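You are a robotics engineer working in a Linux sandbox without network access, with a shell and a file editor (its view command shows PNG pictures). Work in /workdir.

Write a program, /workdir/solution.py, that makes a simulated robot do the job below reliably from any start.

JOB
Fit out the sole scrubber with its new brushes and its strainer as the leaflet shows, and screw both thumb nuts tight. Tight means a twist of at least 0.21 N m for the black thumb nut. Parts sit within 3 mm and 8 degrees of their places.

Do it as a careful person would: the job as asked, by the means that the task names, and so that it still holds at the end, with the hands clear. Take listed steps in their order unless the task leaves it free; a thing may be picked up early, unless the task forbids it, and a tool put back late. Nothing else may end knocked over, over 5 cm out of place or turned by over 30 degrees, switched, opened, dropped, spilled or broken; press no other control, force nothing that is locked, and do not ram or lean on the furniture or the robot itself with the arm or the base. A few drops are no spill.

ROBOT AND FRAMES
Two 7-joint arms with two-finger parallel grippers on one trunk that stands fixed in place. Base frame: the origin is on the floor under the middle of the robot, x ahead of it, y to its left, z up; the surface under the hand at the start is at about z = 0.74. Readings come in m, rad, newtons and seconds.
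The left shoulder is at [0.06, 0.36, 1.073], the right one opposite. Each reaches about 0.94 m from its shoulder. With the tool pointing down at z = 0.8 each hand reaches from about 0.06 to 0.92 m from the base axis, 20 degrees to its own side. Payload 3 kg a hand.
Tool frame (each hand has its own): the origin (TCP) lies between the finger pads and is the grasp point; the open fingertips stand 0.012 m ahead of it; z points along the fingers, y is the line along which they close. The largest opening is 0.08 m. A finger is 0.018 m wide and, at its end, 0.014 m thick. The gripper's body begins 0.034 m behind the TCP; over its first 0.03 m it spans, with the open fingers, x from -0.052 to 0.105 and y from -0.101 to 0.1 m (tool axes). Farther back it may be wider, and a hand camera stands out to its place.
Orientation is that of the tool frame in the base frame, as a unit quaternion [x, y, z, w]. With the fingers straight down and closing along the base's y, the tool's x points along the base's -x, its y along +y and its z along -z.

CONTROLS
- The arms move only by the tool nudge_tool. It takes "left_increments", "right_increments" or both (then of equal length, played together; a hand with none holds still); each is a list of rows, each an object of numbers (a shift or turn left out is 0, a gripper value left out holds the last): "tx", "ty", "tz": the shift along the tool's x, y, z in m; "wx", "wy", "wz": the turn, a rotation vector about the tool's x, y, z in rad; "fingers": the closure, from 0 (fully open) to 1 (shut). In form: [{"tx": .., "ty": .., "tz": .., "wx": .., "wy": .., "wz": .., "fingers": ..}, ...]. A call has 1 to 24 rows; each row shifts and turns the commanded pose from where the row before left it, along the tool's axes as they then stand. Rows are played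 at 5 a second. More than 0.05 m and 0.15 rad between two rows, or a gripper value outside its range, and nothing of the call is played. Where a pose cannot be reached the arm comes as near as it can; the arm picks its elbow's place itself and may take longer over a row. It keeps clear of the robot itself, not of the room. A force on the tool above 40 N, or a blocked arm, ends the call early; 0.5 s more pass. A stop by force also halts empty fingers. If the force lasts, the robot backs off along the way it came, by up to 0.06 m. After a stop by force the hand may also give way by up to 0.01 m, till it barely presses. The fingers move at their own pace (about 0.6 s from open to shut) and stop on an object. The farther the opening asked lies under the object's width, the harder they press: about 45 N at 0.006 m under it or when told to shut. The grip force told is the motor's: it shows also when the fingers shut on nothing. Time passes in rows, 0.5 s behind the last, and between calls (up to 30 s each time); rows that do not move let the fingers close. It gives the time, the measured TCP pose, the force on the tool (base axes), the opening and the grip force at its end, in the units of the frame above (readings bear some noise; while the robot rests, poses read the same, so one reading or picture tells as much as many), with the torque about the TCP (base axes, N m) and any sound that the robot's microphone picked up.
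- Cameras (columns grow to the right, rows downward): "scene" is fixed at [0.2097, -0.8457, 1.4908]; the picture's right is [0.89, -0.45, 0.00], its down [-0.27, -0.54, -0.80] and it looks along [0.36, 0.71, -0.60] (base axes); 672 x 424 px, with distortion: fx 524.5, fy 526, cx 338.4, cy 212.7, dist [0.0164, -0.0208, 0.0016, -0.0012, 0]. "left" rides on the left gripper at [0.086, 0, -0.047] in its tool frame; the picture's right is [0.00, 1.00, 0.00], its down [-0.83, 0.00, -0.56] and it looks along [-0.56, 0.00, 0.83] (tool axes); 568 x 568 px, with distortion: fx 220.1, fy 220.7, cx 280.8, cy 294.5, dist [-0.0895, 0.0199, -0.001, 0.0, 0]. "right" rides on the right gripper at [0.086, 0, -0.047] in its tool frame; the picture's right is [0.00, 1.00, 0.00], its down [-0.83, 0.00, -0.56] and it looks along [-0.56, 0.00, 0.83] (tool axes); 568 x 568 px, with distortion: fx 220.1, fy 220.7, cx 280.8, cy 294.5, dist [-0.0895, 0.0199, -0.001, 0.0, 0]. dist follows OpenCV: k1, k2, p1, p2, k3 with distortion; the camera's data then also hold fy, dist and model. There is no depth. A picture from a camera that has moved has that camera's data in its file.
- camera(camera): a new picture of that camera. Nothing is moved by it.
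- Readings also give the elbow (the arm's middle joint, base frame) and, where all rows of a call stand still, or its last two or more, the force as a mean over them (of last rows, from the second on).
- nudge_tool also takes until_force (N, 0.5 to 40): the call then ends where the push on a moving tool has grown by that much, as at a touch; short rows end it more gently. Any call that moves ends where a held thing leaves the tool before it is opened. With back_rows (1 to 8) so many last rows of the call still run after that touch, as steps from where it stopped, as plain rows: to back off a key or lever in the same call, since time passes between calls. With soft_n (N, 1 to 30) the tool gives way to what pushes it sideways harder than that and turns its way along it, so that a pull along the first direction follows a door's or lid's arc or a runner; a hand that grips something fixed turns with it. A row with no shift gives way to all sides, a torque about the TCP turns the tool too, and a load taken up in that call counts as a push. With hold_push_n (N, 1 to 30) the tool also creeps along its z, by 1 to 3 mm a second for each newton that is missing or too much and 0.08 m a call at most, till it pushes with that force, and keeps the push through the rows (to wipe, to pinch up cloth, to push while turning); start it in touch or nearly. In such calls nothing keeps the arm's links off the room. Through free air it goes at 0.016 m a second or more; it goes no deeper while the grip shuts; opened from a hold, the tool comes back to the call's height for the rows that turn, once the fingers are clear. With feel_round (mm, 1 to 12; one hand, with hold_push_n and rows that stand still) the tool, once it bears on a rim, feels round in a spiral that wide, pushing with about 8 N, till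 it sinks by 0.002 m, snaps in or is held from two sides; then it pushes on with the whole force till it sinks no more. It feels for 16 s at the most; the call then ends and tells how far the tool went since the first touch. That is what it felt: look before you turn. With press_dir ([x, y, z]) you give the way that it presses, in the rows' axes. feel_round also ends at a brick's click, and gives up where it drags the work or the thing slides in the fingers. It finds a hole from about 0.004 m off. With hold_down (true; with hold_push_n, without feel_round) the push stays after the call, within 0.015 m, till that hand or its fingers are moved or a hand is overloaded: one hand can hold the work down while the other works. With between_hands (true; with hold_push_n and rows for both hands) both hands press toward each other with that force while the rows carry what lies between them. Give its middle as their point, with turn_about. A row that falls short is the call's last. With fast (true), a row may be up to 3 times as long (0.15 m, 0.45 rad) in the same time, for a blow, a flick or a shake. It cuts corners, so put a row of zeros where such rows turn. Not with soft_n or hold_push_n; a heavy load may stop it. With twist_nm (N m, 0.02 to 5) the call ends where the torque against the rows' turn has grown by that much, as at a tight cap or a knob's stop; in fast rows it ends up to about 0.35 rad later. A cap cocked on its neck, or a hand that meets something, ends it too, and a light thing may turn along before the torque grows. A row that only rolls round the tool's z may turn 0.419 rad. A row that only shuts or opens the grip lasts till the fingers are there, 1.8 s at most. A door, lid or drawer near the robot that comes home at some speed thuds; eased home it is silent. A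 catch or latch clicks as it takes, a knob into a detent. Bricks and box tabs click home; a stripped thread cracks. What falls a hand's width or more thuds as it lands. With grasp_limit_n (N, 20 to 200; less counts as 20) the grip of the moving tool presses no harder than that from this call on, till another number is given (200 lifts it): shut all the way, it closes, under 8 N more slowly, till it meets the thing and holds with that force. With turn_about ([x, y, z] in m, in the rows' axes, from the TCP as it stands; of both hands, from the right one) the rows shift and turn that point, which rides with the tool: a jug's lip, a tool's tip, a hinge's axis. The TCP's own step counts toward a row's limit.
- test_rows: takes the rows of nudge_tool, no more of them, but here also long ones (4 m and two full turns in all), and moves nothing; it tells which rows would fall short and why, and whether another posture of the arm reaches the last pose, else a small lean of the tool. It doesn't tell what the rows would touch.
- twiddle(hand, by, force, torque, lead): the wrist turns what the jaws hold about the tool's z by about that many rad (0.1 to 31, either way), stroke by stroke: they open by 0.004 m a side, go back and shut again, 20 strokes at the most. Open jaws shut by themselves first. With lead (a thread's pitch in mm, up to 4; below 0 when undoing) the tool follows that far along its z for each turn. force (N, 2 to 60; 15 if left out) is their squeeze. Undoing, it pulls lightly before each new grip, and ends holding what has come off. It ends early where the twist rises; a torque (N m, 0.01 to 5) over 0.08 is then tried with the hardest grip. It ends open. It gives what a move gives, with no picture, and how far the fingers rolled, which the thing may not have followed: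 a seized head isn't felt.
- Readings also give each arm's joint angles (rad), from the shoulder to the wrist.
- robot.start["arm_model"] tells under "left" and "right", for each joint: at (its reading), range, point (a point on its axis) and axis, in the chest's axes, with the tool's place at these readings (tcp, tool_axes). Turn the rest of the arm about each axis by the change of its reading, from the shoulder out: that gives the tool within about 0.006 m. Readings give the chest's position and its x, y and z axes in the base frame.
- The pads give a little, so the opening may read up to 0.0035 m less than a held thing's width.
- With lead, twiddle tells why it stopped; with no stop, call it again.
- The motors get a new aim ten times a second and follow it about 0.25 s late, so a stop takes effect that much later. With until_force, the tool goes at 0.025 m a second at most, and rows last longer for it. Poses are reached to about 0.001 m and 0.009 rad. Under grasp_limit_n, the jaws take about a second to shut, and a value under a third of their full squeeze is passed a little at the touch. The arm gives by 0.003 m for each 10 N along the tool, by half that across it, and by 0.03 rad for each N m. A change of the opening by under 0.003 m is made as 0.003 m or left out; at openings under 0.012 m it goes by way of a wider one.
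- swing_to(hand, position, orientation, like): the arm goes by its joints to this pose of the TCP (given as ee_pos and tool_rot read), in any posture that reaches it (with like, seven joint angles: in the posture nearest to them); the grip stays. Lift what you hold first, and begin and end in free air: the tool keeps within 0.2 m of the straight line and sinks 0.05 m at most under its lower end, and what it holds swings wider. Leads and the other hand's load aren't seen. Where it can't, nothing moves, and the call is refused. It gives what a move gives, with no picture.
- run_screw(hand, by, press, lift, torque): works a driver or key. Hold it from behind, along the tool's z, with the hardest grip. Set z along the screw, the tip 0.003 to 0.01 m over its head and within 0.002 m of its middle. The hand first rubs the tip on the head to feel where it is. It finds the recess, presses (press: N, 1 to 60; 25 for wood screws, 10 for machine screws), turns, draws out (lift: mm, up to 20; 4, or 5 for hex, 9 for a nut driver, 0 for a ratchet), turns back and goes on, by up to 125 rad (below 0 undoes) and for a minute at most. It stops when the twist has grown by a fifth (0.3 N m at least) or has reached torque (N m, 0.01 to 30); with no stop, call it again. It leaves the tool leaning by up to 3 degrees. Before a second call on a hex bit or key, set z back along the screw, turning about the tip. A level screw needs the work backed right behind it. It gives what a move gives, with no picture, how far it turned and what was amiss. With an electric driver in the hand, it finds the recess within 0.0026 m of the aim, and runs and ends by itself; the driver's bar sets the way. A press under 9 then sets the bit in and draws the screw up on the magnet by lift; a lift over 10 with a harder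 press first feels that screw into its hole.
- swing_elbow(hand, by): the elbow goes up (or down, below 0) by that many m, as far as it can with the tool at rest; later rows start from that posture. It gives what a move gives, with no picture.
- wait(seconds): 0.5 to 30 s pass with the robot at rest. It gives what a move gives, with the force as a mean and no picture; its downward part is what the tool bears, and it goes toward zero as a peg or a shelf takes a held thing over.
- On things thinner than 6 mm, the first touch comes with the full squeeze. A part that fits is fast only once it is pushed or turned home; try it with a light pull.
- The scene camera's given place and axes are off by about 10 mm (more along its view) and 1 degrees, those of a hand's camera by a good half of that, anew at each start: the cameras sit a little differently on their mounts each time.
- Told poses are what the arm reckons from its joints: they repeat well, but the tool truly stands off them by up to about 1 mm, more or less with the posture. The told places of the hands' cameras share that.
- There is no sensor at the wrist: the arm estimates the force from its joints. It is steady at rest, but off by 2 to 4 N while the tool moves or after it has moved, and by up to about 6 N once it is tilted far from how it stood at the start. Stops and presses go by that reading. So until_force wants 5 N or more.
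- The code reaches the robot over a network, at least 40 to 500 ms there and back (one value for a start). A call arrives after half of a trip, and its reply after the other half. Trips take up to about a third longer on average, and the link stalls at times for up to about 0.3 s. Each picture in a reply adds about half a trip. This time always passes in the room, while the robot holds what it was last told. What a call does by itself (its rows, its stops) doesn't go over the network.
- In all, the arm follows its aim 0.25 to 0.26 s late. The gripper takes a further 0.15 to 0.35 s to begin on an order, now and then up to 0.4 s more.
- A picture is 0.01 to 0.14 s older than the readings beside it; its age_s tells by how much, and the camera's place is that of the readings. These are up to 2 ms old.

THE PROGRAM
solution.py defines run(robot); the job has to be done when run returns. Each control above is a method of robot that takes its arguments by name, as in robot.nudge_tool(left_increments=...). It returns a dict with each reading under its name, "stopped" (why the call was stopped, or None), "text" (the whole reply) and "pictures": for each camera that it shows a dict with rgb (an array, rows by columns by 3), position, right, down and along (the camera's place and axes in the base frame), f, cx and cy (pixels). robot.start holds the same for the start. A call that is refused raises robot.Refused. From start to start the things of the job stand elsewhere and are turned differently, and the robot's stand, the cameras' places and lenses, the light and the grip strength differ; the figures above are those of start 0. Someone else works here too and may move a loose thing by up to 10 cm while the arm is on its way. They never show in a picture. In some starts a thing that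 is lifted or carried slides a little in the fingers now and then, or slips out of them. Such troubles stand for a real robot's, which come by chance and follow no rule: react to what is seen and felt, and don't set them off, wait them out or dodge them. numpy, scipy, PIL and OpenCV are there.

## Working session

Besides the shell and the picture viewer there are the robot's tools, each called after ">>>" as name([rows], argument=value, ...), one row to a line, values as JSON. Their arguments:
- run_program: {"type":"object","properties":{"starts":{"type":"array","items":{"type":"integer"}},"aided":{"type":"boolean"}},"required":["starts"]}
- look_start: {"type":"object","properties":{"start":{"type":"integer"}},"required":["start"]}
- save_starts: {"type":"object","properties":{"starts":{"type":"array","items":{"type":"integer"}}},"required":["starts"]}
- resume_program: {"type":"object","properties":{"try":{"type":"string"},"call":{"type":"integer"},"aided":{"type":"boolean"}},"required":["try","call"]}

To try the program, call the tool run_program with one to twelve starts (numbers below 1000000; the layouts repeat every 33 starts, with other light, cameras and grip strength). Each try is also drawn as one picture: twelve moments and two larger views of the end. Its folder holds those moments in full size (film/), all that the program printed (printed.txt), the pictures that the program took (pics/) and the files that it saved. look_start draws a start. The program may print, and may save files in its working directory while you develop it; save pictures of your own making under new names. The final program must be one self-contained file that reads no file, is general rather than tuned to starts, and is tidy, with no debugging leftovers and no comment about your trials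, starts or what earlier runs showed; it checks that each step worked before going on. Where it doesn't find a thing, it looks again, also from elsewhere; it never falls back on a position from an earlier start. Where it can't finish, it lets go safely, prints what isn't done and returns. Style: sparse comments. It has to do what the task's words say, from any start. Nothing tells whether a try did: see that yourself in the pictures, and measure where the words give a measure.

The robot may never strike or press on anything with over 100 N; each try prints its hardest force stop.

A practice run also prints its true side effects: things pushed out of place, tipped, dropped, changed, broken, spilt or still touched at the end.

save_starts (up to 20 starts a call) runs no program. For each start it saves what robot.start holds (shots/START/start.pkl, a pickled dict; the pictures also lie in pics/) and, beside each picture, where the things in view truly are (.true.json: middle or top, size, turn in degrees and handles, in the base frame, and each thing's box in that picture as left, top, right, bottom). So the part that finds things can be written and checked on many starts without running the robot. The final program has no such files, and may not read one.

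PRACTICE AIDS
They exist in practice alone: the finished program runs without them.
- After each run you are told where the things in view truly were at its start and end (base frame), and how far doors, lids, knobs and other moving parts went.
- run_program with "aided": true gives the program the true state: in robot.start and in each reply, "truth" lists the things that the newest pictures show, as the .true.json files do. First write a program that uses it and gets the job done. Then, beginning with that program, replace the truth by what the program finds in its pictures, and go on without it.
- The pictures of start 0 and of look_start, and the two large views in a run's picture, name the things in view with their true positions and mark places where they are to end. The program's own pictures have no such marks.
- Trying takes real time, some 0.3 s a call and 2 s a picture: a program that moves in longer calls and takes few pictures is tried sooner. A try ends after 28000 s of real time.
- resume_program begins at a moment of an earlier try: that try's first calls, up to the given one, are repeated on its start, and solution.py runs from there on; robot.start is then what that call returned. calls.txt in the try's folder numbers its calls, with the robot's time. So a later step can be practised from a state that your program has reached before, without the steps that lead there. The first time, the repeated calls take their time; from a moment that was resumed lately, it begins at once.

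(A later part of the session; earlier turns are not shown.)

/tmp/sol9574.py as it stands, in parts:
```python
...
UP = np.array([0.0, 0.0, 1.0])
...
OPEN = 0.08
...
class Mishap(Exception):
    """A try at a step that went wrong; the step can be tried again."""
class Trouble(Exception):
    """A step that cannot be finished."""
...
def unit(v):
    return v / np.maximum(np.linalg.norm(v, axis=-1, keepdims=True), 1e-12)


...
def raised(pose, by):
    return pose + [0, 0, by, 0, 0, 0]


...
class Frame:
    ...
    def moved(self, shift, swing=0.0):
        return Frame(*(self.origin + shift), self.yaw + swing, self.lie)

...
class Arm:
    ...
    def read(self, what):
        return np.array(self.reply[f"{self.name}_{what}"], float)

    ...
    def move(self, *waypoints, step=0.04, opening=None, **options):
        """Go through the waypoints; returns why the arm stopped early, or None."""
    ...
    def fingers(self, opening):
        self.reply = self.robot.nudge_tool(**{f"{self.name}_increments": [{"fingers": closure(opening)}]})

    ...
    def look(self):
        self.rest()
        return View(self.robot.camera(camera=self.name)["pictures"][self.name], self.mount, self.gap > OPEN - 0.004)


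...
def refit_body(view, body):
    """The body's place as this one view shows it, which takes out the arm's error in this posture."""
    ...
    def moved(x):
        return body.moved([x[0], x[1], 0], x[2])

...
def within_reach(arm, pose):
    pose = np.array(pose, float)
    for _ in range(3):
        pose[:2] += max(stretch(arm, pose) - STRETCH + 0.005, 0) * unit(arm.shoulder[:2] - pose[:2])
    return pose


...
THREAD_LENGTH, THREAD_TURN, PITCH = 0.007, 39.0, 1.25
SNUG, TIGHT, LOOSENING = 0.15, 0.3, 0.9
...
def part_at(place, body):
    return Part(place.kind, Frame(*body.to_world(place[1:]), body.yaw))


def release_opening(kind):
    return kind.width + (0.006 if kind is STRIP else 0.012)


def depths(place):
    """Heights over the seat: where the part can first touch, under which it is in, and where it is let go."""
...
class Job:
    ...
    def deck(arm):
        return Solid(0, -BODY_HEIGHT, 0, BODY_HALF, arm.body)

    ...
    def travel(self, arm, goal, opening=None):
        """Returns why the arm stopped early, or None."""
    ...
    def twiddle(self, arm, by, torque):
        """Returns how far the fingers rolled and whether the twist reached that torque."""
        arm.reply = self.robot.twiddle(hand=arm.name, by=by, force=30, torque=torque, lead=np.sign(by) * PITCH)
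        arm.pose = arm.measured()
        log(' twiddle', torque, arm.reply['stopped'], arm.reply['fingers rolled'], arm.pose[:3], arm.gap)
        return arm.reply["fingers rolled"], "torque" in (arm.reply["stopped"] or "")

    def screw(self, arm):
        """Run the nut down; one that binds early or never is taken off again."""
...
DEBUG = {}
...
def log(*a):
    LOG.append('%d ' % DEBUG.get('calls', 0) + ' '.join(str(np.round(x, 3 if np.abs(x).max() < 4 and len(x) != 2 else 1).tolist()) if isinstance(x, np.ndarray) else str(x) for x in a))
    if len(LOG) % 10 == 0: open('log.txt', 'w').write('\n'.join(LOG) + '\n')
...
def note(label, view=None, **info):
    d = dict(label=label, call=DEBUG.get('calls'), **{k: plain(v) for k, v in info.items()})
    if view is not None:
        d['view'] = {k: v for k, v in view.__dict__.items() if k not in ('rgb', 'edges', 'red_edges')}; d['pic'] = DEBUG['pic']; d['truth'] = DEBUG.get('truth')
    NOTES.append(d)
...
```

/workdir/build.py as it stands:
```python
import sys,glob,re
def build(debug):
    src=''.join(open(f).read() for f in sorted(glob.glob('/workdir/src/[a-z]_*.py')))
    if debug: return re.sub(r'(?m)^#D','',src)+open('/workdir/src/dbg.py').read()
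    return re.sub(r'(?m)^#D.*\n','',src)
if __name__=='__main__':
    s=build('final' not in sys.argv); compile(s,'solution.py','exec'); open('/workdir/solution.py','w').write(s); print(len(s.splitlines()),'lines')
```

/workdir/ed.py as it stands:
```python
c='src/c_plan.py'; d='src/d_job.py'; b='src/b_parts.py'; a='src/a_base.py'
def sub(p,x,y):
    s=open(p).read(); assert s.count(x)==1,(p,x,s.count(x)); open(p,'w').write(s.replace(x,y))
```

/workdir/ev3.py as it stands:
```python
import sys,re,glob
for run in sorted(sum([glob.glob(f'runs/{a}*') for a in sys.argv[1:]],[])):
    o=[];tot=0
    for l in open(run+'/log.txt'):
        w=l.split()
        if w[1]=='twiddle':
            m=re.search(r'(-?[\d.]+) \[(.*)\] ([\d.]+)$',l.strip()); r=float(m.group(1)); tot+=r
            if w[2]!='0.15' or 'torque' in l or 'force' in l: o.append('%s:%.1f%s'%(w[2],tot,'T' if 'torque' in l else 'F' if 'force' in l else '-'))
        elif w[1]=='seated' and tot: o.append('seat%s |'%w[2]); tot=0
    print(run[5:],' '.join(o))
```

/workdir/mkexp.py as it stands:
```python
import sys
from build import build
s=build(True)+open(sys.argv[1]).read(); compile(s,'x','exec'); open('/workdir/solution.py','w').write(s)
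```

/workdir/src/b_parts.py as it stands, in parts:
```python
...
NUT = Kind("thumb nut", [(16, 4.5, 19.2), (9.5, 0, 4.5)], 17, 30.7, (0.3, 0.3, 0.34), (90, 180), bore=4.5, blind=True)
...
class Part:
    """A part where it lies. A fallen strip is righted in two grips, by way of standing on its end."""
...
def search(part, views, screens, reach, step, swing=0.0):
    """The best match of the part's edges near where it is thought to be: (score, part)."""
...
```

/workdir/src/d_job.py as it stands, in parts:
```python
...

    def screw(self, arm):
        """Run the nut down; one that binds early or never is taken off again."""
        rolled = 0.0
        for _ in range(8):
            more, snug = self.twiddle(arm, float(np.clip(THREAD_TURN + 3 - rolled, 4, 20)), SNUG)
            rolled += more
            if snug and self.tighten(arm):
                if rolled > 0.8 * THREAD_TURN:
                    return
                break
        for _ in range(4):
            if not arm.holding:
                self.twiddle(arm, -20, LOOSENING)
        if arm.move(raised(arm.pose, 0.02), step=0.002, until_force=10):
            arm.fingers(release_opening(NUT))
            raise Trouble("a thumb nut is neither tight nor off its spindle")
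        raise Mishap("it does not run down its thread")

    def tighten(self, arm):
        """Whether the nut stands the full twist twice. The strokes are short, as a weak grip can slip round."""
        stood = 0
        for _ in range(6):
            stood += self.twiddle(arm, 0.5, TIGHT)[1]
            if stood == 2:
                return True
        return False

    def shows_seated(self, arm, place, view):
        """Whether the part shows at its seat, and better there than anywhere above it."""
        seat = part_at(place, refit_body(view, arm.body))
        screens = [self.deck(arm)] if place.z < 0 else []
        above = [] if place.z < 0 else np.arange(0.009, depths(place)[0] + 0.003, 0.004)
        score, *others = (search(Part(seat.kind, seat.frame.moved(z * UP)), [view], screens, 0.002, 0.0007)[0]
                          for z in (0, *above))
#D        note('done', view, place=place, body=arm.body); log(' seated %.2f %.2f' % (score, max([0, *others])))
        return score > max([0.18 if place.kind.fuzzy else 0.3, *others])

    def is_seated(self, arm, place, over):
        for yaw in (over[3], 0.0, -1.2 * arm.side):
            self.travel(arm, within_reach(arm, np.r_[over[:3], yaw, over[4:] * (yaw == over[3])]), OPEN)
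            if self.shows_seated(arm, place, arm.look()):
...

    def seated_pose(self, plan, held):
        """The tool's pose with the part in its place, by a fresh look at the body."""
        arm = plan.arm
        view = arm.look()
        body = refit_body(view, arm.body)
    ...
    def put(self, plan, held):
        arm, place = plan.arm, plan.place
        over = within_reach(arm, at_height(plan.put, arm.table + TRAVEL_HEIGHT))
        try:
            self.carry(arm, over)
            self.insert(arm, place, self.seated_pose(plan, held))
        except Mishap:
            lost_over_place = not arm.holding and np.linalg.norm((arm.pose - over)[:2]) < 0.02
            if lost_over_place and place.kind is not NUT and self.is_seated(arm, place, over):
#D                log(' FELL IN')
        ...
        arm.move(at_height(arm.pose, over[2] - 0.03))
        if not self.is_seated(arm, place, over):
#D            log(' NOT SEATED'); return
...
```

```bash
cd /workdir && cp -r src src_v4 && python - <<'E'
from ed import *
s=open(d).read()
i=s.index('    def screw(self, arm):'); j=s.index('    def seated_pose')
s=s[:i]+'''    def screw(self, arm):
        """Run the nut down till it stands the full twist twice; one that binds early or never is taken off again.

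        The last strokes are short, as a weak grip can slip round the nut.
        """
        rolled, snug, stood = 0.0, False, 0
        for _ in range(36):
            by, torque = (0.5, TIGHT) if snug else (float(np.clip(THREAD_TURN + 3 - rolled, 4, 20)), SNUG)
            more, reached = self.twiddle(arm, by, torque)
            rolled, stood = rolled + more, stood + (snug and reached)
            down = rolled > 0.8 * THREAD_TURN
            snug = reached or (snug and down)
            if stood == 2 and down:
                return
            if stood == 2 or rolled > 2.5 * THREAD_TURN:
                break
        for _ in range(4):
            if not arm.holding:
                self.twiddle(arm, -20, LOOSENING)
        if arm.move(raised(arm.pose, 0.02), step=0.002, until_force=10):
            arm.fingers(release_opening(NUT))
            raise Trouble("a thumb nut is neither tight nor off its spindle")
        raise Mishap("it does not run down its thread")

    def shows_seated(self, arm, place, view, least):
        """Whether the part shows at its seat, and better there than anywhere above it."""
        seat = part_at(place, refit_body(view, arm.body))
        screens = [self.deck(arm)] if place.z < 0 else []
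        above = [] if place.z < 0 else np.arange(0.009, depths(place)[0] + 0.003, 0.004)
        score, *others = (search(Part(seat.kind, seat.frame.moved(z * UP)), [view], screens, 0.002, 0.0007)[0]
                          for z in (0, *above))
#D        note('done', view, place=place, body=arm.body); log(' seated %.2f %.2f' % (score, max([0, *others])))
        return score > max([least, *others])

    def is_seated(self, arm, place, over, felt_in):
        """Look at the place from up to three sides; a part that was not felt going in has to show more plainly."""
        least = (0.19 if place.kind.fuzzy else 0.32) * (0.7 if felt_in else 1)
        for attitude in (over[3:], (0, 0, 0), (-1.2 * arm.side, 0, 0)):
            self.travel(arm, within_reach(arm, np.r_[over[:3], attitude]), OPEN)
            if self.shows_seated(arm, place, arm.look(), least):
                return True
        return False

'''+s[j:]
open(d,'w').write(s)
sub(d,"and self.is_seated(arm, place, over):","and self.is_seated(arm, place, over, felt_in=False):")
sub(d,"if not self.is_seated(arm, place, over):","if not self.is_seated(arm, place, over, felt_in=True):")
E
cat > e4.py <<'E'

_shows = Job.shows_seated
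def shows(self, arm, place, view, least):
    ok = _shows(self, arm, place, view, least)
    DEBUG['k'] = DEBUG.get('k', 0) + 1
    return DEBUG['k'] % 3 == 0 and ok
Job.shows_seated = shows
E
cat e2.py; python mkexp.py e4.py
```

```text
_carry_out, _carry = Job.carry_out, Job.carry
def carry_out(self, plan):
    DEBUG['plan'] = plan; _carry_out(self, plan)
def carry(self, arm, goal):
    rng = DEBUG.setdefault('rng', np.random.default_rng(int(self.robot.start['left_ee_pos'][0] * 1e4) + SEED)); plan = DEBUG['plan']
    key = (plan.part.kind, len(self.fitted))
    if plan.place and key not in DEBUG.setdefault('dropped', set()):
        DEBUG['dropped'].add(key)
        if rng.random() < (0.8 if plan.part.kind in (STRIP, NUT, STRAINER) else 0.5 if plan.part.kind in (FLANGE, DISC) else 0.2):
            arm.move(raised(arm.pose, 0.03), step=0.015); p = at_height(arm.pose, 0.93); arm.move(p)
            q = p.copy(); q[4] = rng.choice([-0.3, 0.8]) if abs(p[3]) < 1 else p[4]; q[5] = rng.choice([-1, 1]) * rng.uniform(0.4, 0.7)
            if clearances(arm, q[None], OPEN, self.fixtures(arm)).min() < 0.02 or stretch(arm, q) > 0.71: q[5] *= -1
            if clearances(arm, q[None], OPEN, self.fixtures(arm)).min() > 0.02 and stretch(arm, q) < 0.71: arm.move(q)
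            arm.fingers(OPEN); arm.move(p); log('TIPPED', plan.part.kind.name)
            raise Mishap('injected')
    _carry(self, arm, goal)
Job.carry_out, Job.carry = carry_out, carry
SEED = 0
```

>>> run_program(starts=[144,143,152])

```text
start 144: the program ran to its end; ended at 1745 s after 729 calls; force stops 0; side effects: none; picture: runs/036_start144/film.png
truly, at the start (base frame, m): splash disc middle [0.601, 0.499, 0.747], turned -91.0 degrees; black brush ring middle [0.705, 0.422, 0.75], turned -6.0 degrees; orange spacer middle [0.697, 0.506, 0.747], turned -59.0 degrees; blue brush ring middle [0.361, 0.362, 0.75], turned 161.0 degrees; orange spacer middle [0.488, 0.2, 0.747], turned 71.0 degrees; white brush ring middle [0.408, 0.25, 0.75], turned 124.0 degrees; clamp flange middle [0.454, 0.521, 0.746], turned 42.0 degrees; red strip brush middle [0.752, 0.194, 0.757], turned -88.0 degrees; splash disc middle [0.62, -0.073, 0.747], turned -2.0 degrees; black brush ring middle [0.519, -0.362, 0.75], turned 118.0 degrees; orange spacer middle [0.694, -0.097, 0.747], turned -50.0 degrees; blue brush ring middle [0.468, -0.135, 0.75], turned 136.0 degrees; orange spacer middle [0.695, -0.198, 0.747], turned -25.0 degrees; white brush ring middle [0.918, -0.228, 0.75], turned 140.0 degrees; clamp flange middle [0.784, -0.154, 0.746], turned 140.0 degrees; red strip brush middle [0.759, -0.023, 0.757], turned -89.0 degrees
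truly, at the end (base frame, m): splash disc middle [0.635, 0.232, 0.797], turned -91.0 degrees; black brush ring middle [0.635, 0.233, 0.814], turned -6.0 degrees; orange spacer middle [0.635, 0.232, 0.831], turned -63.0 degrees; blue brush ring middle [0.635, 0.232, 0.848], turned 161.0 degrees; orange spacer middle [0.634, 0.232, 0.865], turned 62.0 degrees; white brush ring middle [0.635, 0.069, 0.882], turned 115.0 degrees; clamp flange middle [0.635, 0.232, 0.898], turned 33.0 degrees; red strip brush middle [0.635, 0.175, 0.796], turned -90.0 degrees; splash disc middle [0.635, 0.069, 0.797], turned 44.0 degrees; black brush ring middle [0.635, 0.068, 0.814], turned 127.0 degrees; orange spacer middle [0.634, 0.068, 0.865], turned -51.0 degrees; blue brush ring middle [0.635, 0.068, 0.848], turned 136.0 degrees; orange spacer middle [0.635, 0.068, 0.831], turned -16.0 degrees; white brush ring middle [0.635, 0.232, 0.882], turned 145.0 degrees; clamp flange middle [0.635, 0.068, 0.898], turned 154.0 degrees; red strip brush middle [0.634, 0.125, 0.796], turned -90.0 degrees

start 143: the program ran to its end; ended at 1607 s after 685 calls; force stops 0; side effects: none; picture: runs/036_start143/film.png
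truly, at the start (base frame, m): splash disc middle [0.565, 0.183, 0.747], turned -176.0 degrees; black brush ring middle [0.56, 0.289, 0.75], turned -148.0 degrees; orange spacer middle [0.804, 0.238, 0.747], turned -63.0 degrees; blue brush ring middle [0.48, 0.126, 0.75], turned -172.0 degrees; orange spacer middle [0.795, 0.181, 0.747], turned -179.0 degrees; white brush ring middle [0.373, 0.245, 0.75], turned 77.0 degrees; clamp flange middle [0.4, 0.114, 0.746], turned 2.0 degrees; red strip brush middle [0.683, 0.23, 0.757], turned 172.0 degrees; splash disc middle [0.428, -0.065, 0.747], turned -42.0 degrees; black brush ring middle [0.788, -0.197, 0.75], turned -62.0 degrees; orange spacer middle [0.689, -0.229, 0.747], turned -80.0 degrees; blue brush ring middle [0.596, -0.44, 0.75], turned -163.0 degrees; orange spacer middle [0.403, -0.428, 0.747], turned -113.0 degrees; white brush ring middle [0.713, -0.317, 0.75], turned 156.0 degrees; clamp flange middle [0.483, -0.237, 0.746], turned -72.0 degrees; red strip brush middle [0.836, -0.311, 0.757], turned -27.0 degrees
truly, at the end (base frame, m): splash disc middle [0.635, 0.033, 0.797], turned 164.0 degrees; black brush ring middle [0.635, 0.033, 0.814], turned -157.0 degrees; blue brush ring middle [0.635, 0.032, 0.848], turned -174.0 degrees; orange spacer middle [0.635, -0.132, 0.831], turned 171.0 degrees; white brush ring middle [0.636, -0.131, 0.882], turned 67.0 degrees; clamp flange middle [0.635, 0.033, 0.898], turned 1.0 degrees; red strip brush middle [0.636, -0.024, 0.796], turned 90.0 degrees; splash disc middle [0.636, -0.132, 0.797], turned -41.0 degrees; black brush ring middle [0.636, -0.132, 0.814], turned -52.0 degrees; orange spacer middle [0.635, -0.132, 0.865], turned -151.0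 degrees; blue brush ring middle [0.635, -0.132, 0.848], turned -153.0 degrees; white brush ring middle [0.635, 0.032, 0.882], turned 166.0 degrees; clamp flange middle [0.635, -0.132, 0.898], turned -62.0 degrees; red strip brush middle [0.634, -0.075, 0.796], turned -91.0 degrees; drain strainer middle [0.556, -0.05, 0.794], turned -29.0 degrees; black thumb nut middle [0.635, 0.032, 0.914], turned -103.0 degrees

start 152: the program ran to its end; ended at 1429 s after 703 calls; force stops 0; side effects: none; picture: runs/036_start152/film.png
truly, at the start (base frame, m): splash disc middle [0.539, 0.137, 0.747], turned -52.0 degrees; black brush ring middle [0.864, 0.358, 0.75], turned 13.0 degrees; orange spacer middle [0.521, -0.046, 0.747], turned -117.0 degrees; blue brush ring middle [0.847, 0.032, 0.75], turned 5.0 degrees; orange spacer middle [0.693, 0.202, 0.747], turned -110.0 degrees; white brush ring middle [0.464, 0.326, 0.75], turned 130.0 degrees; clamp flange middle [0.852, 0.149, 0.746], turned -79.0 degrees; red strip brush middle [0.755, 0.296, 0.757], turned 171.0 degrees; splash disc middle [0.832, -0.311, 0.747], turned -107.0 degrees; black brush ring middle [0.498, -0.186, 0.75], turned 26.0 degrees; orange spacer middle [0.482, -0.095, 0.747], turned -12.0 degrees; blue brush ring middle [0.842, -0.22, 0.75], turned -83.0 degrees; orange spacer middle [0.724, -0.433, 0.747], turned 124.0 degrees; white brush ring middle [0.757, -0.524, 0.75], turned 138.0 degrees; clamp flange middle [0.66, -0.26, 0.746], turned 124.0 degrees; red strip brush middle [0.817, -0.108, 0.757], turned 26.0 degrees
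truly, at the end (base frame, m): splash disc middle [0.685, 0.032, 0.797], turned -50.0 degrees; black brush ring middle [0.685, 0.032, 0.814], turned 5.0 degrees; blue brush ring middle [0.686, 0.032, 0.848], turned -22.0 degrees; white brush ring middle [0.685, 0.032, 0.882], turned 121.0 degrees; clamp flange middle [0.685, 0.033, 0.898], turned -59.0 degrees; red strip brush middle [0.686, -0.025, 0.796], turned 90.0 degrees; splash disc middle [0.685, -0.132, 0.797], turned -107.0 degrees; black brush ring middle [0.685, -0.132, 0.814], turned 16.0 degrees; orange spacer middle [0.685, -0.132, 0.865], turned -23.0 degrees; blue brush ring middle [0.686, -0.132, 0.848], turned -125.0 degrees; orange spacer middle [0.685, -0.132, 0.831], turned 124.0 degrees; white brush ring middle [0.685, -0.132, 0.882], turned 138.0 degrees; clamp flange middle [0.685, -0.132, 0.898], turned 64.0 degrees; red strip brush middle [0.686, -0.075, 0.796], turned -90.0 degrees; drain strainer middle [0.607, -0.05, 0.794], turned -78.0 degrees; black thumb nut middle [0.685, 0.032, 0.914], turned 114.0 degrees
```

```bash
cd /workdir && python ev3.py 036; python - <<'E'
import glob,collections,numpy as np
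D=collections.defaultdict(list)
for run in sorted(glob.glob('runs/036*')):
    kind=None; seq=[]
    for l in list(open(run+'/log.txt'))+['0 x Place']:
        w=l.split()
        if w[-1] in('Place','STAGE'):
            if seq: D[kind].append(seq)
            seq=[]; kind=' '.join(w[1:-15])
        elif w[1]=='seated': seq.append((float(w[2]),float(w[3])))
        elif 'NOT' in l or 'TRAVEL' in l or 'SHORT' in l: print(run,l[:150])
for k,v in D.items():
    v=np.array(v); print(k,len(v),'min',v[:,:,0].min(0),'margin',(v[:,:,0]-v[:,:,1]).min(0).round(2))
E
```

```text
036_start143 0.15:40.0T 0.3:40.2T 0.3:40.8- 0.3:40.8T seat0.44 | 0.15:39.7T 0.3:40.0T 0.3:40.5- 0.3:40.5T seat0.49 |
036_start144 0.15:39.5T 0.3:39.8T 0.3:39.8T seat0.57 | 0.15:39.6T 0.3:39.9T 0.3:39.9T seat0.46 |
036_start152 0.15:38.8T 0.3:39.1T 0.3:39.1T seat0.43 | 0.15:40.0T 0.3:40.5- 0.3:40.8T 0.3:40.8T seat0.49 |
runs/036_start144 324  NOT SEATED

runs/036_start152 21   SHORT [0.476, 0.62, 1.039, 0.004, -0.002, -0.0] [0.48, 0.62, 1.04, 0.0, 0.0, 0.0] []

runs/036_start152 371  NOT SEATED

strainer 3 min [0.38 0.41 0.44] margin [0.38 0.41 0.44]
red strip brush 6 min [0.5  0.55 0.4 ] margin [0.5  0.55 0.4 ]
splash disc 6 min [0.47 0.46 0.39] margin [0.08 0.07 0.1 ]
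black ring 6 min [0.28 0.29 0.25] margin [0.12 0.16 0.09]
spacer 12 min [0.46 0.47 0.44] margin [ 0.12  0.12 -0.04]
blue ring 6 min [0.3  0.29 0.26] margin [0.1  0.12 0.06]
white ring 6 min [0.17 0.21 0.25] margin [0.1  0.12 0.13]
clamp flange 6 min [0.43 0.44 0.43] margin [0.32 0.33 0.12]
thumb nut 6 min [0.43 0.42 0.39] margin [0.19 0.2  0.06]
```

```bash
cd /workdir && cat > e5.py <<'E'

_carry_out, _carry = Job.carry_out, Job.carry
def carry_out(self, plan):
    DEBUG['plan'] = plan; _carry_out(self, plan)
    if len(self.fitted) >= DEBUG.get('until', 99): raise Trouble('enough')
def carry(self, arm, goal):
    rng = DEBUG.setdefault('rng', np.random.default_rng(int(self.robot.start['left_ee_pos'][0] * 1e4) + SEED)); plan = DEBUG['plan']
    first = DEBUG.setdefault('first', int(rng.choice([0, 1, 2, 3, 4, 5, 7])))
    if plan.place and len(self.fitted) >= first and len(self.fitted) not in DEBUG.setdefault('dropped', set()):
        DEBUG['dropped'].add(len(self.fitted)); DEBUG.setdefault('until', first + 3)
        before = goal.copy(); way = rng.choice([0, 0.02, 0.04, 0.06, 0.08]); before[:2] += unit(plan.pick[:2] - goal[:2]) * way
        _carry(self, arm, before); arm.fingers(OPEN); log('TIPPED', plan.part.kind.name); print('drop', plan.part.kind.name, way)
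        raise Mishap('injected')
    _carry(self, arm, goal)
Job.carry_out, Job.carry = carry_out, carry
SEED = 0
TRIES = 4
E
python mkexp.py e5.py
```

```text
(no output)
```

>>> run_program(starts=[1,2,3,4,5,6,7,8])

```text
start 1: the program ran to its end; ended at 1445 s after 687 calls; force stops 0; side effects: none; picture: runs/037_start1/film.png
truly, at the start (base frame, m): splash disc middle [0.684, 0.032, 0.747], turned 176.0 degrees; black brush ring middle [0.473, 0.153, 0.75], turned 92.0 degrees; orange spacer middle [0.785, -0.076, 0.747], turned 8.0 degrees; blue brush ring middle [0.512, 0.029, 0.75], turned -40.0 degrees; orange spacer middle [0.631, 0.284, 0.747], turned -126.0 degrees; white brush ring middle [0.658, 0.133, 0.75], turned 54.0 degrees; clamp flange middle [0.773, 0.328, 0.746], turned 12.0 degrees; red strip brush middle [0.792, 0.03, 0.757], turned -165.0 degrees; splash disc middle [0.467, -0.078, 0.747], turned 175.0 degrees; black brush ring middle [0.44, -0.474, 0.75], turned 145.0 degrees; orange spacer middle [0.743, -0.169, 0.747], turned -65.0 degrees; blue brush ring middle [0.594, -0.399, 0.75], turned 143.0 degrees; orange spacer middle [0.806, -0.184, 0.747], turned -96.0 degrees; white brush ring middle [0.665, -0.538, 0.75], turned -52.0 degrees; clamp flange middle [0.772, -0.464, 0.746], turned 1.0 degrees; red strip brush middle [0.703, -0.377, 0.757], turned 125.0 degrees
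truly, at the end (base frame, m): splash disc middle [0.636, -0.068, 0.797], turned 115.0 degrees; black brush ring middle [0.635, -0.067, 0.814], turned 94.0 degrees; orange spacer middle [0.785, -0.076, 0.747], turned 8.0 degrees; blue brush ring middle [0.512, 0.029, 0.75], turned -40.0 degrees; orange spacer middle [0.631, 0.284, 0.747], turned -126.0 degrees; white brush ring middle [0.658, 0.133, 0.75], turned 54.0 degrees; clamp flange middle [0.773, 0.328, 0.746], turned 12.0 degrees; red strip brush middle [0.634, -0.124, 0.796], turned -90.0 degrees; splash disc middle [0.635, -0.232, 0.797], turned 162.0 degrees; black brush ring middle [0.635, -0.232, 0.814], turned -75.0 degrees; orange spacer middle [0.743, -0.169, 0.747], turned -65.0 degrees; blue brush ring middle [0.597, -0.438, 0.75], turned 126.0 degrees; orange spacer middle [0.806, -0.184, 0.747], turned -96.0 degrees; white brush ring middle [0.665, -0.538, 0.75], turned -52.0 degrees; clamp flange middle [0.772, -0.464, 0.746], turned 1.0 degrees; red strip brush middle [0.636, -0.174, 0.796], turned 90.0 degrees
drop splash disc 0.08
drop black ring 0.06
drop black ring 0.08
Stopped: enough. Not fitted: spacer, spacer, blue ring, blue ring, spacer, spacer, white ring, white ring, clamp flange, clamp flange, thumb nut, thumb nut

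start 2: the program ran to its end; ended at 732 s after 446 calls; force stops 0; side effects: none; picture: runs/037_start2/film.png
truly, at the start (base frame, m): splash disc middle [0.558, 0.09, 0.747], turned 126.0 degrees; black brush ring middle [0.716, 0.31, 0.75], turned -178.0 degrees; orange spacer middle [0.442, 0.092, 0.747], turned -83.0 degrees; blue brush ring middle [0.554, 0.351, 0.75], turned 99.0 degrees; orange spacer middle [0.384, 0.198, 0.747], turned 51.0 degrees; white brush ring middle [0.749, 0.217, 0.75], turned -3.0 degrees; clamp flange middle [0.795, 0.111, 0.746], turned 54.0 degrees; red strip brush middle [0.761, -0.021, 0.757], turned -37.0 degrees; splash disc middle [0.403, -0.162, 0.747], turned 39.0 degrees; black brush ring middle [0.79, -0.409, 0.75], turned -105.0 degrees; orange spacer middle [0.652, -0.365, 0.747], turned 95.0 degrees; blue brush ring middle [0.489, -0.517, 0.75], turned 79.0 degrees; orange spacer middle [0.776, -0.159, 0.747], turned -179.0 degrees; white brush ring middle [0.806, -0.5, 0.75], turned 110.0 degrees; clamp flange middle [0.565, -0.385, 0.746], turned -63.0 degrees; red strip brush middle [0.776, -0.307, 0.757], turned 152.0 degrees
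truly, at the end (base frame, m): splash disc middle [0.622, -0.207, 0.81], turned 100.0 degrees; black brush ring middle [0.716, 0.31, 0.75], turned -178.0 degrees; orange spacer middle [0.442, 0.092, 0.747], turned -83.0 degrees; blue brush ring middle [0.554, 0.351, 0.75], turned 99.0 degrees; orange spacer middle [0.384, 0.198, 0.747], turned 51.0 degrees; white brush ring middle [0.749, 0.217, 0.75], turned -3.0 degrees; clamp flange middle [0.795, 0.111, 0.746], turned 54.0 degrees; red strip brush middle [0.634, -0.125, 0.796], turned -90.0 degrees; splash disc middle [0.635, -0.068, 0.797], turned 45.0 degrees; black brush ring middle [0.79, -0.409, 0.75], turned -105.0 degrees; orange spacer middle [0.652, -0.365, 0.747], turned 95.0 degrees; blue brush ring middle [0.489, -0.517, 0.75], turned 79.0 degrees; orange spacer middle [0.776, -0.159, 0.747], turned -179.0 degrees; white brush ring middle [0.806, -0.5, 0.75], turned 110.0 degrees; clamp flange middle [0.565, -0.385, 0.746], turned -63.0 degrees; red strip brush middle [0.634, -0.175, 0.796], turned 90.0 degrees
drop red strip brush 0.08
drop splash disc 0.0
drop splash disc 0.04
Stopped: a splash disc could not be fitted: none is to be seen. Not fitted: splash disc, black ring, black ring, spacer, spacer, blue ring, blue ring, spacer, spacer, white ring, white ring, clamp flange, clamp flange, thumb nut, thumb nut

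start 3: the program ran to its end; ended at 997 s after 547 calls; force stops 0; side effects: none; picture: runs/037_start3/film.png
truly, at the start (base frame, m): splash disc middle [0.518, 0.319, 0.747], turned 60.0 degrees; black brush ring middle [0.847, 0.494, 0.75], turned 100.0 degrees; orange spacer middle [0.68, 0.289, 0.747], turned 70.0 degrees; blue brush ring middle [0.841, 0.401, 0.75], turned -7.0 degrees; orange spacer middle [0.733, 0.404, 0.747], turned 48.0 degrees; white brush ring middle [0.636, 0.394, 0.75], turned -60.0 degrees; clamp flange middle [0.682, 0.509, 0.746], turned -174.0 degrees; red strip brush middle [0.787, 0.176, 0.757], turned -123.0 degrees; splash disc middle [0.757, 0.05, 0.747], turned 56.0 degrees; black brush ring middle [0.464, 0.031, 0.75], turned -131.0 degrees; orange spacer middle [0.646, -0.373, 0.747], turned 94.0 degrees; blue brush ring middle [0.511, -0.279, 0.75], turned 126.0 degrees; orange spacer middle [0.754, -0.033, 0.747], turned -177.0 degrees; white brush ring middle [0.744, -0.288, 0.75], turned -34.0 degrees; clamp flange middle [0.673, -0.163, 0.746], turned -45.0 degrees; red strip brush middle [0.788, -0.2, 0.757], turned -77.0 degrees
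truly, at the end (base frame, m): splash disc middle [0.635, 0.182, 0.797], turned 81.0 degrees; black brush ring middle [0.635, 0.018, 0.814], turned 69.0 degrees; blue brush ring middle [0.635, 0.182, 0.848], turned -7.0 degrees; orange spacer middle [0.659, 0.282, 0.751], turned 114.0 degrees; white brush ring middle [0.636, 0.394, 0.75], turned -60.0 degrees; clamp flange middle [0.682, 0.509, 0.746], turned -174.0 degrees; red strip brush middle [0.636, 0.124, 0.796], turned -90.0 degrees; splash disc middle [0.635, 0.017, 0.797], turned 27.0 degrees; black brush ring middle [0.635, 0.182, 0.814], turned -121.0 degrees; orange spacer middle [0.635, 0.018, 0.831], turned 105.0 degrees; blue brush ring middle [0.674, -0.233, 0.75], turned 49.0 degrees; orange spacer middle [0.754, -0.033, 0.747], turned -177.0 degrees; white brush ring middle [0.744, -0.288, 0.75], turned -34.0 degrees; clamp flange middle [0.673, -0.163, 0.746], turned -45.0 degrees; red strip brush middle [0.634, 0.075, 0.796], turned -89.0 degrees; drain strainer middle [0.557, 0.099, 0.794], turned 88.0 degrees
drop spacer 0.04
drop spacer 0.0
drop blue ring 0.04
Stopped: enough. Not fitted: blue ring, spacer, spacer, white ring, white ring, clamp flange, clamp flange, thumb nut, thumb nut

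start 4: the program ran to its end; ended at 1045 s after 516 calls; force stops 0; side effects: none; picture: runs/037_start4/film.png
truly, at the start (base frame, m): splash disc middle [0.613, 0.389, 0.747], turned 78.0 degrees; black brush ring middle [0.463, 0.53, 0.75], turned 56.0 degrees; orange spacer middle [0.685, 0.306, 0.747], turned -121.0 degrees; blue brush ring middle [0.778, 0.156, 0.75], turned -138.0 degrees; orange spacer middle [0.618, 0.322, 0.747], turned 26.0 degrees; white brush ring middle [0.537, 0.288, 0.75], turned -142.0 degrees; clamp flange middle [0.605, 0.48, 0.746], turned 67.0 degrees; red strip brush middle [0.762, 0.292, 0.757], turned 148.0 degrees; splash disc middle [0.555, -0.304, 0.747], turned 97.0 degrees; black brush ring middle [0.666, -0.242, 0.75], turned -16.0 degrees; orange spacer middle [0.481, -0.274, 0.747], turned -44.0 degrees; blue brush ring middle [0.621, -0.464, 0.75], turned -72.0 degrees; orange spacer middle [0.747, -0.303, 0.747], turned 45.0 degrees; white brush ring middle [0.464, -0.037, 0.75], turned 26.0 degrees; clamp flange middle [0.744, -0.211, 0.746], turned 45.0 degrees; red strip brush middle [0.444, 0.09, 0.757], turned -175.0 degrees
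truly, at the end (base frame, m): splash disc middle [0.635, 0.132, 0.797], turned 63.0 degrees; black brush ring middle [0.635, 0.132, 0.814], turned 37.0 degrees; orange spacer middle [0.635, 0.132, 0.831], turned -135.0 degrees; blue brush ring middle [0.778, 0.156, 0.75], turned -138.0 degrees; orange spacer middle [0.619, 0.307, 0.751], turned 80.0 degrees; white brush ring middle [0.537, 0.288, 0.75], turned -142.0 degrees; clamp flange middle [0.605, 0.48, 0.746], turned 67.0 degrees; red strip brush middle [0.636, 0.075, 0.796], turned 90.0 degrees; splash disc middle [0.635, -0.032, 0.797], turned 114.0 degrees; black brush ring middle [0.635, -0.032, 0.814], turned -6.0 degrees; orange spacer middle [0.635, -0.032, 0.831], turned -31.0 degrees; blue brush ring middle [0.635, -0.032, 0.848], turned -63.0 degrees; orange spacer middle [0.644, -0.055, 0.831], turned 55.0 degrees; clamp flange middle [0.744, -0.211, 0.746], turned 45.0 degrees; red strip brush middle [0.636, 0.025, 0.796], turned 90.0 degrees; drain strainer middle [0.557, 0.049, 0.794], turned 114.0 degrees
drop spacer 0.04
drop spacer 0.02
drop blue ring 0.0
Stopped: enough. Not fitted: blue ring, spacer, spacer, white ring, white ring, clamp flange, clamp flange, thumb nut, thumb nut

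start 5: the program ran to its end; ended at 860 s after 487 calls; force stops 0; side effects: none; picture: runs/037_start5/film.png
truly, at the start (base frame, m): splash disc middle [0.476, 0.232, 0.747], turned 166.0 degrees; black brush ring middle [0.725, 0.225, 0.75], turned 105.0 degrees; orange spacer middle [0.39, 0.34, 0.747], turned 101.0 degrees; blue brush ring middle [0.764, -0.003, 0.75], turned -101.0 degrees; orange spacer middle [0.628, 0.398, 0.747], turned -129.0 degrees; white brush ring middle [0.606, 0.314, 0.75], turned -85.0 degrees; clamp flange middle [0.594, 0.487, 0.746], turned 135.0 degrees; red strip brush middle [0.729, 0.384, 0.757], turned -179.0 degrees; splash disc middle [0.394, -0.033, 0.747], turned 125.0 degrees; black brush ring middle [0.469, 0.114, 0.75], turned -13.0 degrees; orange spacer middle [0.53, -0.15, 0.747], turned -81.0 degrees; blue brush ring middle [0.543, -0.45, 0.75], turned 160.0 degrees; orange spacer middle [0.725, -0.322, 0.747], turned -6.0 degrees; white brush ring middle [0.651, -0.398, 0.75], turned -87.0 degrees; clamp flange middle [0.762, -0.255, 0.746], turned -17.0 degrees; red strip brush middle [0.637, -0.149, 0.757], turned -114.0 degrees
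truly, at the end (base frame, m): splash disc middle [0.635, 0.132, 0.797], turned 154.0 degrees; black brush ring middle [0.725, 0.225, 0.75], turned 105.0 degrees; orange spacer middle [0.39, 0.34, 0.747], turned 101.0 degrees; blue brush ring middle [0.764, -0.003, 0.75], turned -101.0 degrees; orange spacer middle [0.628, 0.398, 0.747], turned -129.0 degrees; white brush ring middle [0.606, 0.314, 0.75], turned -85.0 degrees; clamp flange middle [0.594, 0.487, 0.746], turned 135.0 degrees; red strip brush middle [0.636, 0.075, 0.796], turned 89.0 degrees; splash disc middle [0.394, -0.033, 0.747], turned 125.0 degrees; black brush ring middle [0.469, 0.114, 0.75], turned -13.0 degrees; orange spacer middle [0.53, -0.15, 0.747], turned -81.0 degrees; blue brush ring middle [0.543, -0.45, 0.75], turned 160.0 degrees; orange spacer middle [0.725, -0.322, 0.747], turned -6.0 degrees; white brush ring middle [0.651, -0.398, 0.75], turned -87.0 degrees; clamp flange middle [0.762, -0.255, 0.746], turned -17.0 degrees; red strip brush middle [0.635, 0.024, 0.796], turned -90.0 degrees
drop red strip brush 0.08
drop red strip brush 0.04
drop splash disc 0.0
Stopped: enough. Not fitted: splash disc, black ring, black ring, spacer, spacer, blue ring, blue ring, spacer, spacer, white ring, white ring, clamp flange, clamp flange, thumb nut, thumb nut

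start 6: the program ran to its end; ended at 757 s after 464 calls; force stops 0; side effects: none; picture: runs/037_start6/film.png
truly, at the start (base frame, m): splash disc middle [0.628, 0.088, 0.747], turned 85.0 degrees; black brush ring middle [0.43, 0.05, 0.75], turned 159.0 degrees; orange spacer middle [0.731, 0.112, 0.747], turned 2.0 degrees; blue brush ring middle [0.685, 0.212, 0.75], turned -113.0 degrees; orange spacer middle [0.548, 0.261, 0.747], turned -105.0 degrees; white brush ring middle [0.701, 0.345, 0.75], turned -91.0 degrees; clamp flange middle [0.81, 0.139, 0.746], turned 86.0 degrees; red strip brush middle [0.849, 0.214, 0.757], turned 105.0 degrees; splash disc middle [0.823, -0.158, 0.747], turned 170.0 degrees; black brush ring middle [0.491, -0.238, 0.75], turned 8.0 degrees; orange spacer middle [0.84, -0.299, 0.747], turned 85.0 degrees; blue brush ring middle [0.866, -0.516, 0.75], turned -67.0 degrees; orange spacer middle [0.703, -0.29, 0.747], turned -50.0 degrees; white brush ring middle [0.708, -0.485, 0.75], turned -25.0 degrees; clamp flange middle [0.552, -0.554, 0.746], turned -166.0 degrees; red strip brush middle [0.631, -0.367, 0.757], turned 161.0 degrees
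truly, at the end (base frame, m): splash disc middle [0.628, 0.088, 0.747], turned 85.0 degrees; black brush ring middle [0.43, 0.05, 0.75], turned 159.0 degrees; orange spacer middle [0.731, 0.112, 0.747], turned 2.0 degrees; blue brush ring middle [0.685, 0.212, 0.75], turned -113.0 degrees; orange spacer middle [0.548, 0.261, 0.747], turned -105.0 degrees; white brush ring middle [0.701, 0.345, 0.75], turned -91.0 degrees; clamp flange middle [0.81, 0.139, 0.746], turned 86.0 degrees; red strip brush middle [0.685, -0.075, 0.796], turned 90.0 degrees; splash disc middle [0.823, -0.158, 0.747], turned 170.0 degrees; black brush ring middle [0.491, -0.238, 0.75], turned 8.0 degrees; orange spacer middle [0.84, -0.299, 0.747], turned 85.0 degrees; blue brush ring middle [0.866, -0.516, 0.75], turned -67.0 degrees; orange spacer middle [0.703, -0.29, 0.747], turned -50.0 degrees; white brush ring middle [0.708, -0.485, 0.75], turned -25.0 degrees; clamp flange middle [0.552, -0.554, 0.746], turned -166.0 degrees; red strip brush middle [0.625, -0.123, 0.816], turned -30.0 degrees
drop red strip brush 0.08
drop red strip brush 0.06
Stopped: a red strip brush could not be fitted: none is to be seen. Not fitted: red strip brush, splash disc, splash disc, black ring, black ring, spacer, spacer, blue ring, blue ring, spacer, spacer, white ring, white ring, clamp flange, clamp flange, thumb nut, thumb nut

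start 7: the program ran to its end; ended at 890 s after 521 calls; force stops 0; side effects: none; picture: runs/037_start7/film.png
truly, at the start (base frame, m): splash disc middle [0.462, -0.005, 0.747], turned 106.0 degrees; black brush ring middle [0.482, 0.381, 0.75], turned 100.0 degrees; orange spacer middle [0.787, 0.175, 0.747], turned 117.0 degrees; blue brush ring middle [0.626, 0.37, 0.75], turned -104.0 degrees; orange spacer middle [0.754, 0.314, 0.747], turned 72.0 degrees; white brush ring middle [0.893, 0.23, 0.75], turned -114.0 degrees; clamp flange middle [0.485, 0.259, 0.746], turned 130.0 degrees; red strip brush middle [0.703, 0.15, 0.757], turned 63.0 degrees; splash disc middle [0.765, -0.244, 0.747], turned 107.0 degrees; black brush ring middle [0.5, -0.087, 0.75], turned 83.0 degrees; orange spacer middle [0.532, -0.273, 0.747], turned -33.0 degrees; blue brush ring middle [0.43, -0.207, 0.75], turned 150.0 degrees; orange spacer middle [0.652, -0.226, 0.747], turned 150.0 degrees; white brush ring middle [0.447, -0.318, 0.75], turned -167.0 degrees; clamp flange middle [0.738, -0.382, 0.746], turned 75.0 degrees; red strip brush middle [0.616, -0.364, 0.757], turned 156.0 degrees
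truly, at the end (base frame, m): splash disc middle [0.635, 0.032, 0.797], turned 113.0 degrees; black brush ring middle [0.635, 0.032, 0.814], turned 90.0 degrees; orange spacer middle [0.635, 0.032, 0.831], turned 90.0 degrees; blue brush ring middle [0.636, 0.032, 0.848], turned 103.0 degrees; orange spacer middle [0.817, -0.053, 0.747], turned 103.0 degrees; white brush ring middle [0.893, 0.23, 0.75], turned -114.0 degrees; clamp flange middle [0.485, 0.259, 0.746], turned 130.0 degrees; red strip brush middle [0.636, -0.025, 0.796], turned 90.0 degrees; splash disc middle [0.635, -0.132, 0.797], turned 117.0 degrees; black brush ring middle [0.635, -0.132, 0.814], turned 93.0 degrees; orange spacer middle [0.635, -0.132, 0.831], turned -42.0 degrees; blue brush ring middle [0.43, -0.207, 0.75], turned 150.0 degrees; orange spacer middle [0.652, -0.226, 0.747], turned 150.0 degrees; white brush ring middle [0.447, -0.318, 0.75], turned -167.0 degrees; clamp flange middle [0.738, -0.382, 0.746], turned 75.0 degrees; red strip brush middle [0.636, -0.075, 0.796], turned 90.0 degrees
drop spacer 0.0
drop spacer 0.08
drop blue ring 0.06
Stopped: enough. Not fitted: blue ring, spacer, spacer, white ring, white ring, clamp flange, clamp flange, thumb nut, thumb nut

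start 8: the program ran to its end; ended at 1078 s after 562 calls; force stops 0; side effects: scrubber medium0 on the floor; picture: runs/037_start8/film.png
truly, at the start (base frame, m): splash disc middle [0.613, 0.142, 0.747], turned -152.0 degrees; black brush ring middle [0.641, 0.395, 0.75], turned 13.0 degrees; orange spacer middle [0.72, 0.417, 0.747], turned 60.0 degrees; blue brush ring middle [0.829, 0.354, 0.75], turned 34.0 degrees; orange spacer middle [0.754, 0.129, 0.747], turned -1.0 degrees; white brush ring middle [0.446, 0.1, 0.75], turned 114.0 degrees; clamp flange middle [0.524, 0.252, 0.746], turned -34.0 degrees; red strip brush middle [0.717, 0.213, 0.757], turned -9.0 degrees; splash disc middle [0.486, -0.253, 0.747], turned 4.0 degrees; black brush ring middle [0.758, -0.207, 0.75], turned -35.0 degrees; orange spacer middle [0.55, -0.319, 0.747], turned 141.0 degrees; blue brush ring middle [0.859, -0.323, 0.75], turned -108.0 degrees; orange spacer middle [0.579, -0.251, 0.747], turned 163.0 degrees; white brush ring middle [0.748, -0.457, 0.75], turned 26.0 degrees; clamp flange middle [0.408, -0.271, 0.746], turned -162.0 degrees; red strip brush middle [0.722, -0.331, 0.757], turned -180.0 degrees
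truly, at the end (base frame, m): splash disc middle [0.635, 0.032, 0.797], turned -93.0 degrees; black brush ring middle [0.635, 0.031, 0.814], turned 6.0 degrees; orange spacer middle [0.635, 0.032, 0.831], turned 139.0 degrees; orange spacer middle [0.754, 0.129, 0.747], turned -1.0 degrees; white brush ring middle [0.446, 0.1, 0.75], turned 114.0 degrees; clamp flange middle [0.524, 0.252, 0.746], turned -34.0 degrees; red strip brush middle [0.635, -0.025, 0.796], turned -90.0 degrees; splash disc middle [0.635, -0.132, 0.797], turned 15.0 degrees; black brush ring middle [0.635, -0.132, 0.814], turned -6.0 degrees; orange spacer middle [0.635, -0.132, 0.831], turned -105.0 degrees; blue brush ring middle [0.634, -0.132, 0.848], turned -137.0 degrees; orange spacer middle [0.565, -0.266, 0.747], turned 125.0 degrees; white brush ring middle [0.748, -0.457, 0.75], turned 26.0 degrees; clamp flange middle [0.408, -0.271, 0.746], turned -162.0 degrees; red strip brush middle [0.636, -0.074, 0.796], turned 90.0 degrees; drain strainer middle [0.557, -0.049, 0.794], turned 131.0 degrees
drop spacer 0.04
drop spacer 0.04
drop blue ring 0.02
Stopped: enough. Not fitted: blue ring, spacer, spacer, white ring, white ring, clamp flange, clamp flange, thumb nut, thumb nut
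```

```bash
cd /workdir && python ev.py 037 | grep -v "^==\|^drop\|^Stopped" | cut -c1-170 | grep -v "injected\|^$" | head -60; python build.py
```

```text
157 splash disc r0 (0.47,-0.08) y10 t0>0 r0 gap-24.6 MISHAP the fingers did not close on it; i i S16/16 
249 splash disc l1 (0.68,0.03) y-80 t-5>-5 r0 thud TIPPED []180:.49 S15/15 
304 splash disc l94 (0.68,0.03) y-110 t-35>70 r-8 STAGE gap-4.2 i S15/15 
395 black ring r0 (0.44,-0.47) y0 t0>0 r0 thud TIPPED i i S14/14 
482 black ring r1 (0.60,-0.33) y80 t-5>-5 r0 thud TIPPED []89:.32 S13/13 
538 black ring r13 (0.61,-0.39) y-28 t43>-37 r-8 STAGE SURPRISE 0.35 [-2.2, 1.6]; i S13/13 
607 black ring r0 (0.47,-0.39) y0 t0>0 r0 MISHAP it slipped from the fingers; i S13/13
102 red strip brush r2 (0.76,-0.34) y62 t-20>-20 r0 gap-29.2 MISHAP the fingers did not close on it; i i S18/18 
186 red strip brush r0 (0.75,-0.03) y53 t0>0 r0 STAGE 
201 red strip brush l15 (0.65,0.23) y30 t5>5 r0 SURPRISE 0.75 [4.0, 0.5]; TIPPED i S17/17 
266 red strip brush r16 (0.59,-0.04) y-2 t-20>-20 r0 SURPRISE 0.64 [-2.2, -1.3]; 
300 splash disc r0 (0.40,-0.16) y10 t0>0 r0 TIPPED FELL IN; 
314 splash disc r0 (0.56,0.09) y20 t0>0 r0 thud TIPPED S14/15 MISHAP none is to be seen; S14/15 MISHAP none is to be seen; []0:.23 S14/15 MISHAP none is to be seen;
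127 red strip brush l0 (0.79,0.18) y-34 t0>0 r0 STAGE 
238 black ring l1 (0.85,0.49) y20 t-10>-10 r0 peck 
271 spacer l0 (0.73,0.40) y0 t0>0 r0 thud TIPPED i i i S11/12 
362 spacer l1 (0.69,0.30) y-70 t0>0 r0 DESCENT [0.6, -0.1, 20.6, 3.6, 1.1, 1.6] [-0.9, 0.0, 0.3]; MISHAP something is in the hand's way; i i S10/11 
422 spacer l1 (0.69,0.30) y30 t10>10 r0 TIPPED FELL IN; 
439 blue ring r0 (0.51,-0.28) y0 t0>0 r0 thud TIPPED i i i []89:.47 S10/10 
516 blue ring l0 (0.84,0.40) y0 t-5>-5 r0 peck
77 strainer l13 (0.81,0.00) y-180 t30>30 r0 SURPRISE 0.31 [3.3, 1.3]; 
187 splash disc r0 (0.56,-0.30) y0 t0>0 r0 gap-24.6 MISHAP the fingers did not close on it; i S15/15 
317 spacer l0 (0.62,0.32) y0 t0>0 r0 thud TIPPED i i i []89:.41 S12/12 
413 spacer r0 (0.75,-0.30) y0 t0>0 r0 thud TIPPED []89:.49 i S10/11 
501 blue ring r0 (0.62,-0.47) y0 t0>0 r0 TIPPED FELL IN;
103 red strip brush r1 (0.67,-0.16) y-25 t10>10 r0 thud TIPPED i i S18/18 
188 red strip brush l14 (0.73,0.35) y-89 t10>10 r0 TIPPED []94:.50 S17/17 
243 red strip brush l6 (0.59,0.10) y7 t-23>63 r0 STAGE 
261 red strip brush l14 (0.78,0.36) y-16 t23>-50 r0 STAGE SURPRISE 0.53 [3.4, -5.5]; SHIFTED; []94:.51 i S17/17 
322 red strip brush l14 (0.78,0.35) y-21 t23>-50 r0 STAGE i S17/17 
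410 splash disc l0 (0.48,0.23) y0 t0>0 r0 gap-24.6 MISHAP the fingers did not close on it; i i S16/16 
472 splash disc l0 (0.43,0.31) y0 t0>0 r0 thud TIPPED FELL IN;
105 red strip brush r1 (0.64,-0.33) y71 t10>10 r0 TIPPED i []94:.52 S18/18 
191 red strip brush r6 (0.56,-0.68) y-88 t-23>63 r0 STAGE 
209 red strip brush r9 (0.41,-0.53) y-96 t-30>60 r0 STAGE SURPRISE 0.63 [5.9, 2.2]; SHIFTED; []94:.54 S17/17 
269 red strip brush r9 (0.42,-0.53) y-100 t-30>60 r0 STAGE i S17/17 
330 red strip brush r13 (0.44,-0.56) y-40 t10>10 r0 TIPPED S16/17 MISHAP none is to be seen; i S16/17 MISHAP none is to be seen; S16/17 MISHAP none is to be seen;
152 splash disc l0 (0.46,-0.01) y-10 t0>0 r0 gap-24.6 MISHAP the fingers did not close on it; i i S16/16 
308 spacer l0 (0.79,0.17) y0 t0>0 r0 TIPPED FELL IN; 
323 spacer l0 (0.75,0.31) y0 t0>0 r0 thud TIPPED i i i S11/11 
417 blue ring l0 (0.62,0.37) y0 t0>0 r0 thud TIPPED i i i i S10/10
103 red strip brush l1 (0.72,0.25) y82 t10>10 r0 peck peck peck 
270 spacer r0 (0.55,-0.32) y0 t0>0 r0 thud TIPPED i i i i S12/12 
374 spacer l0 (0.72,0.42) y0 t0>0 r0 thud TIPPED i i i S11/11 
470 blue ring l0 (0.83,0.36) y0 t0>0 r0 thud TIPPED thud i i i S9/10
1446 lines
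```

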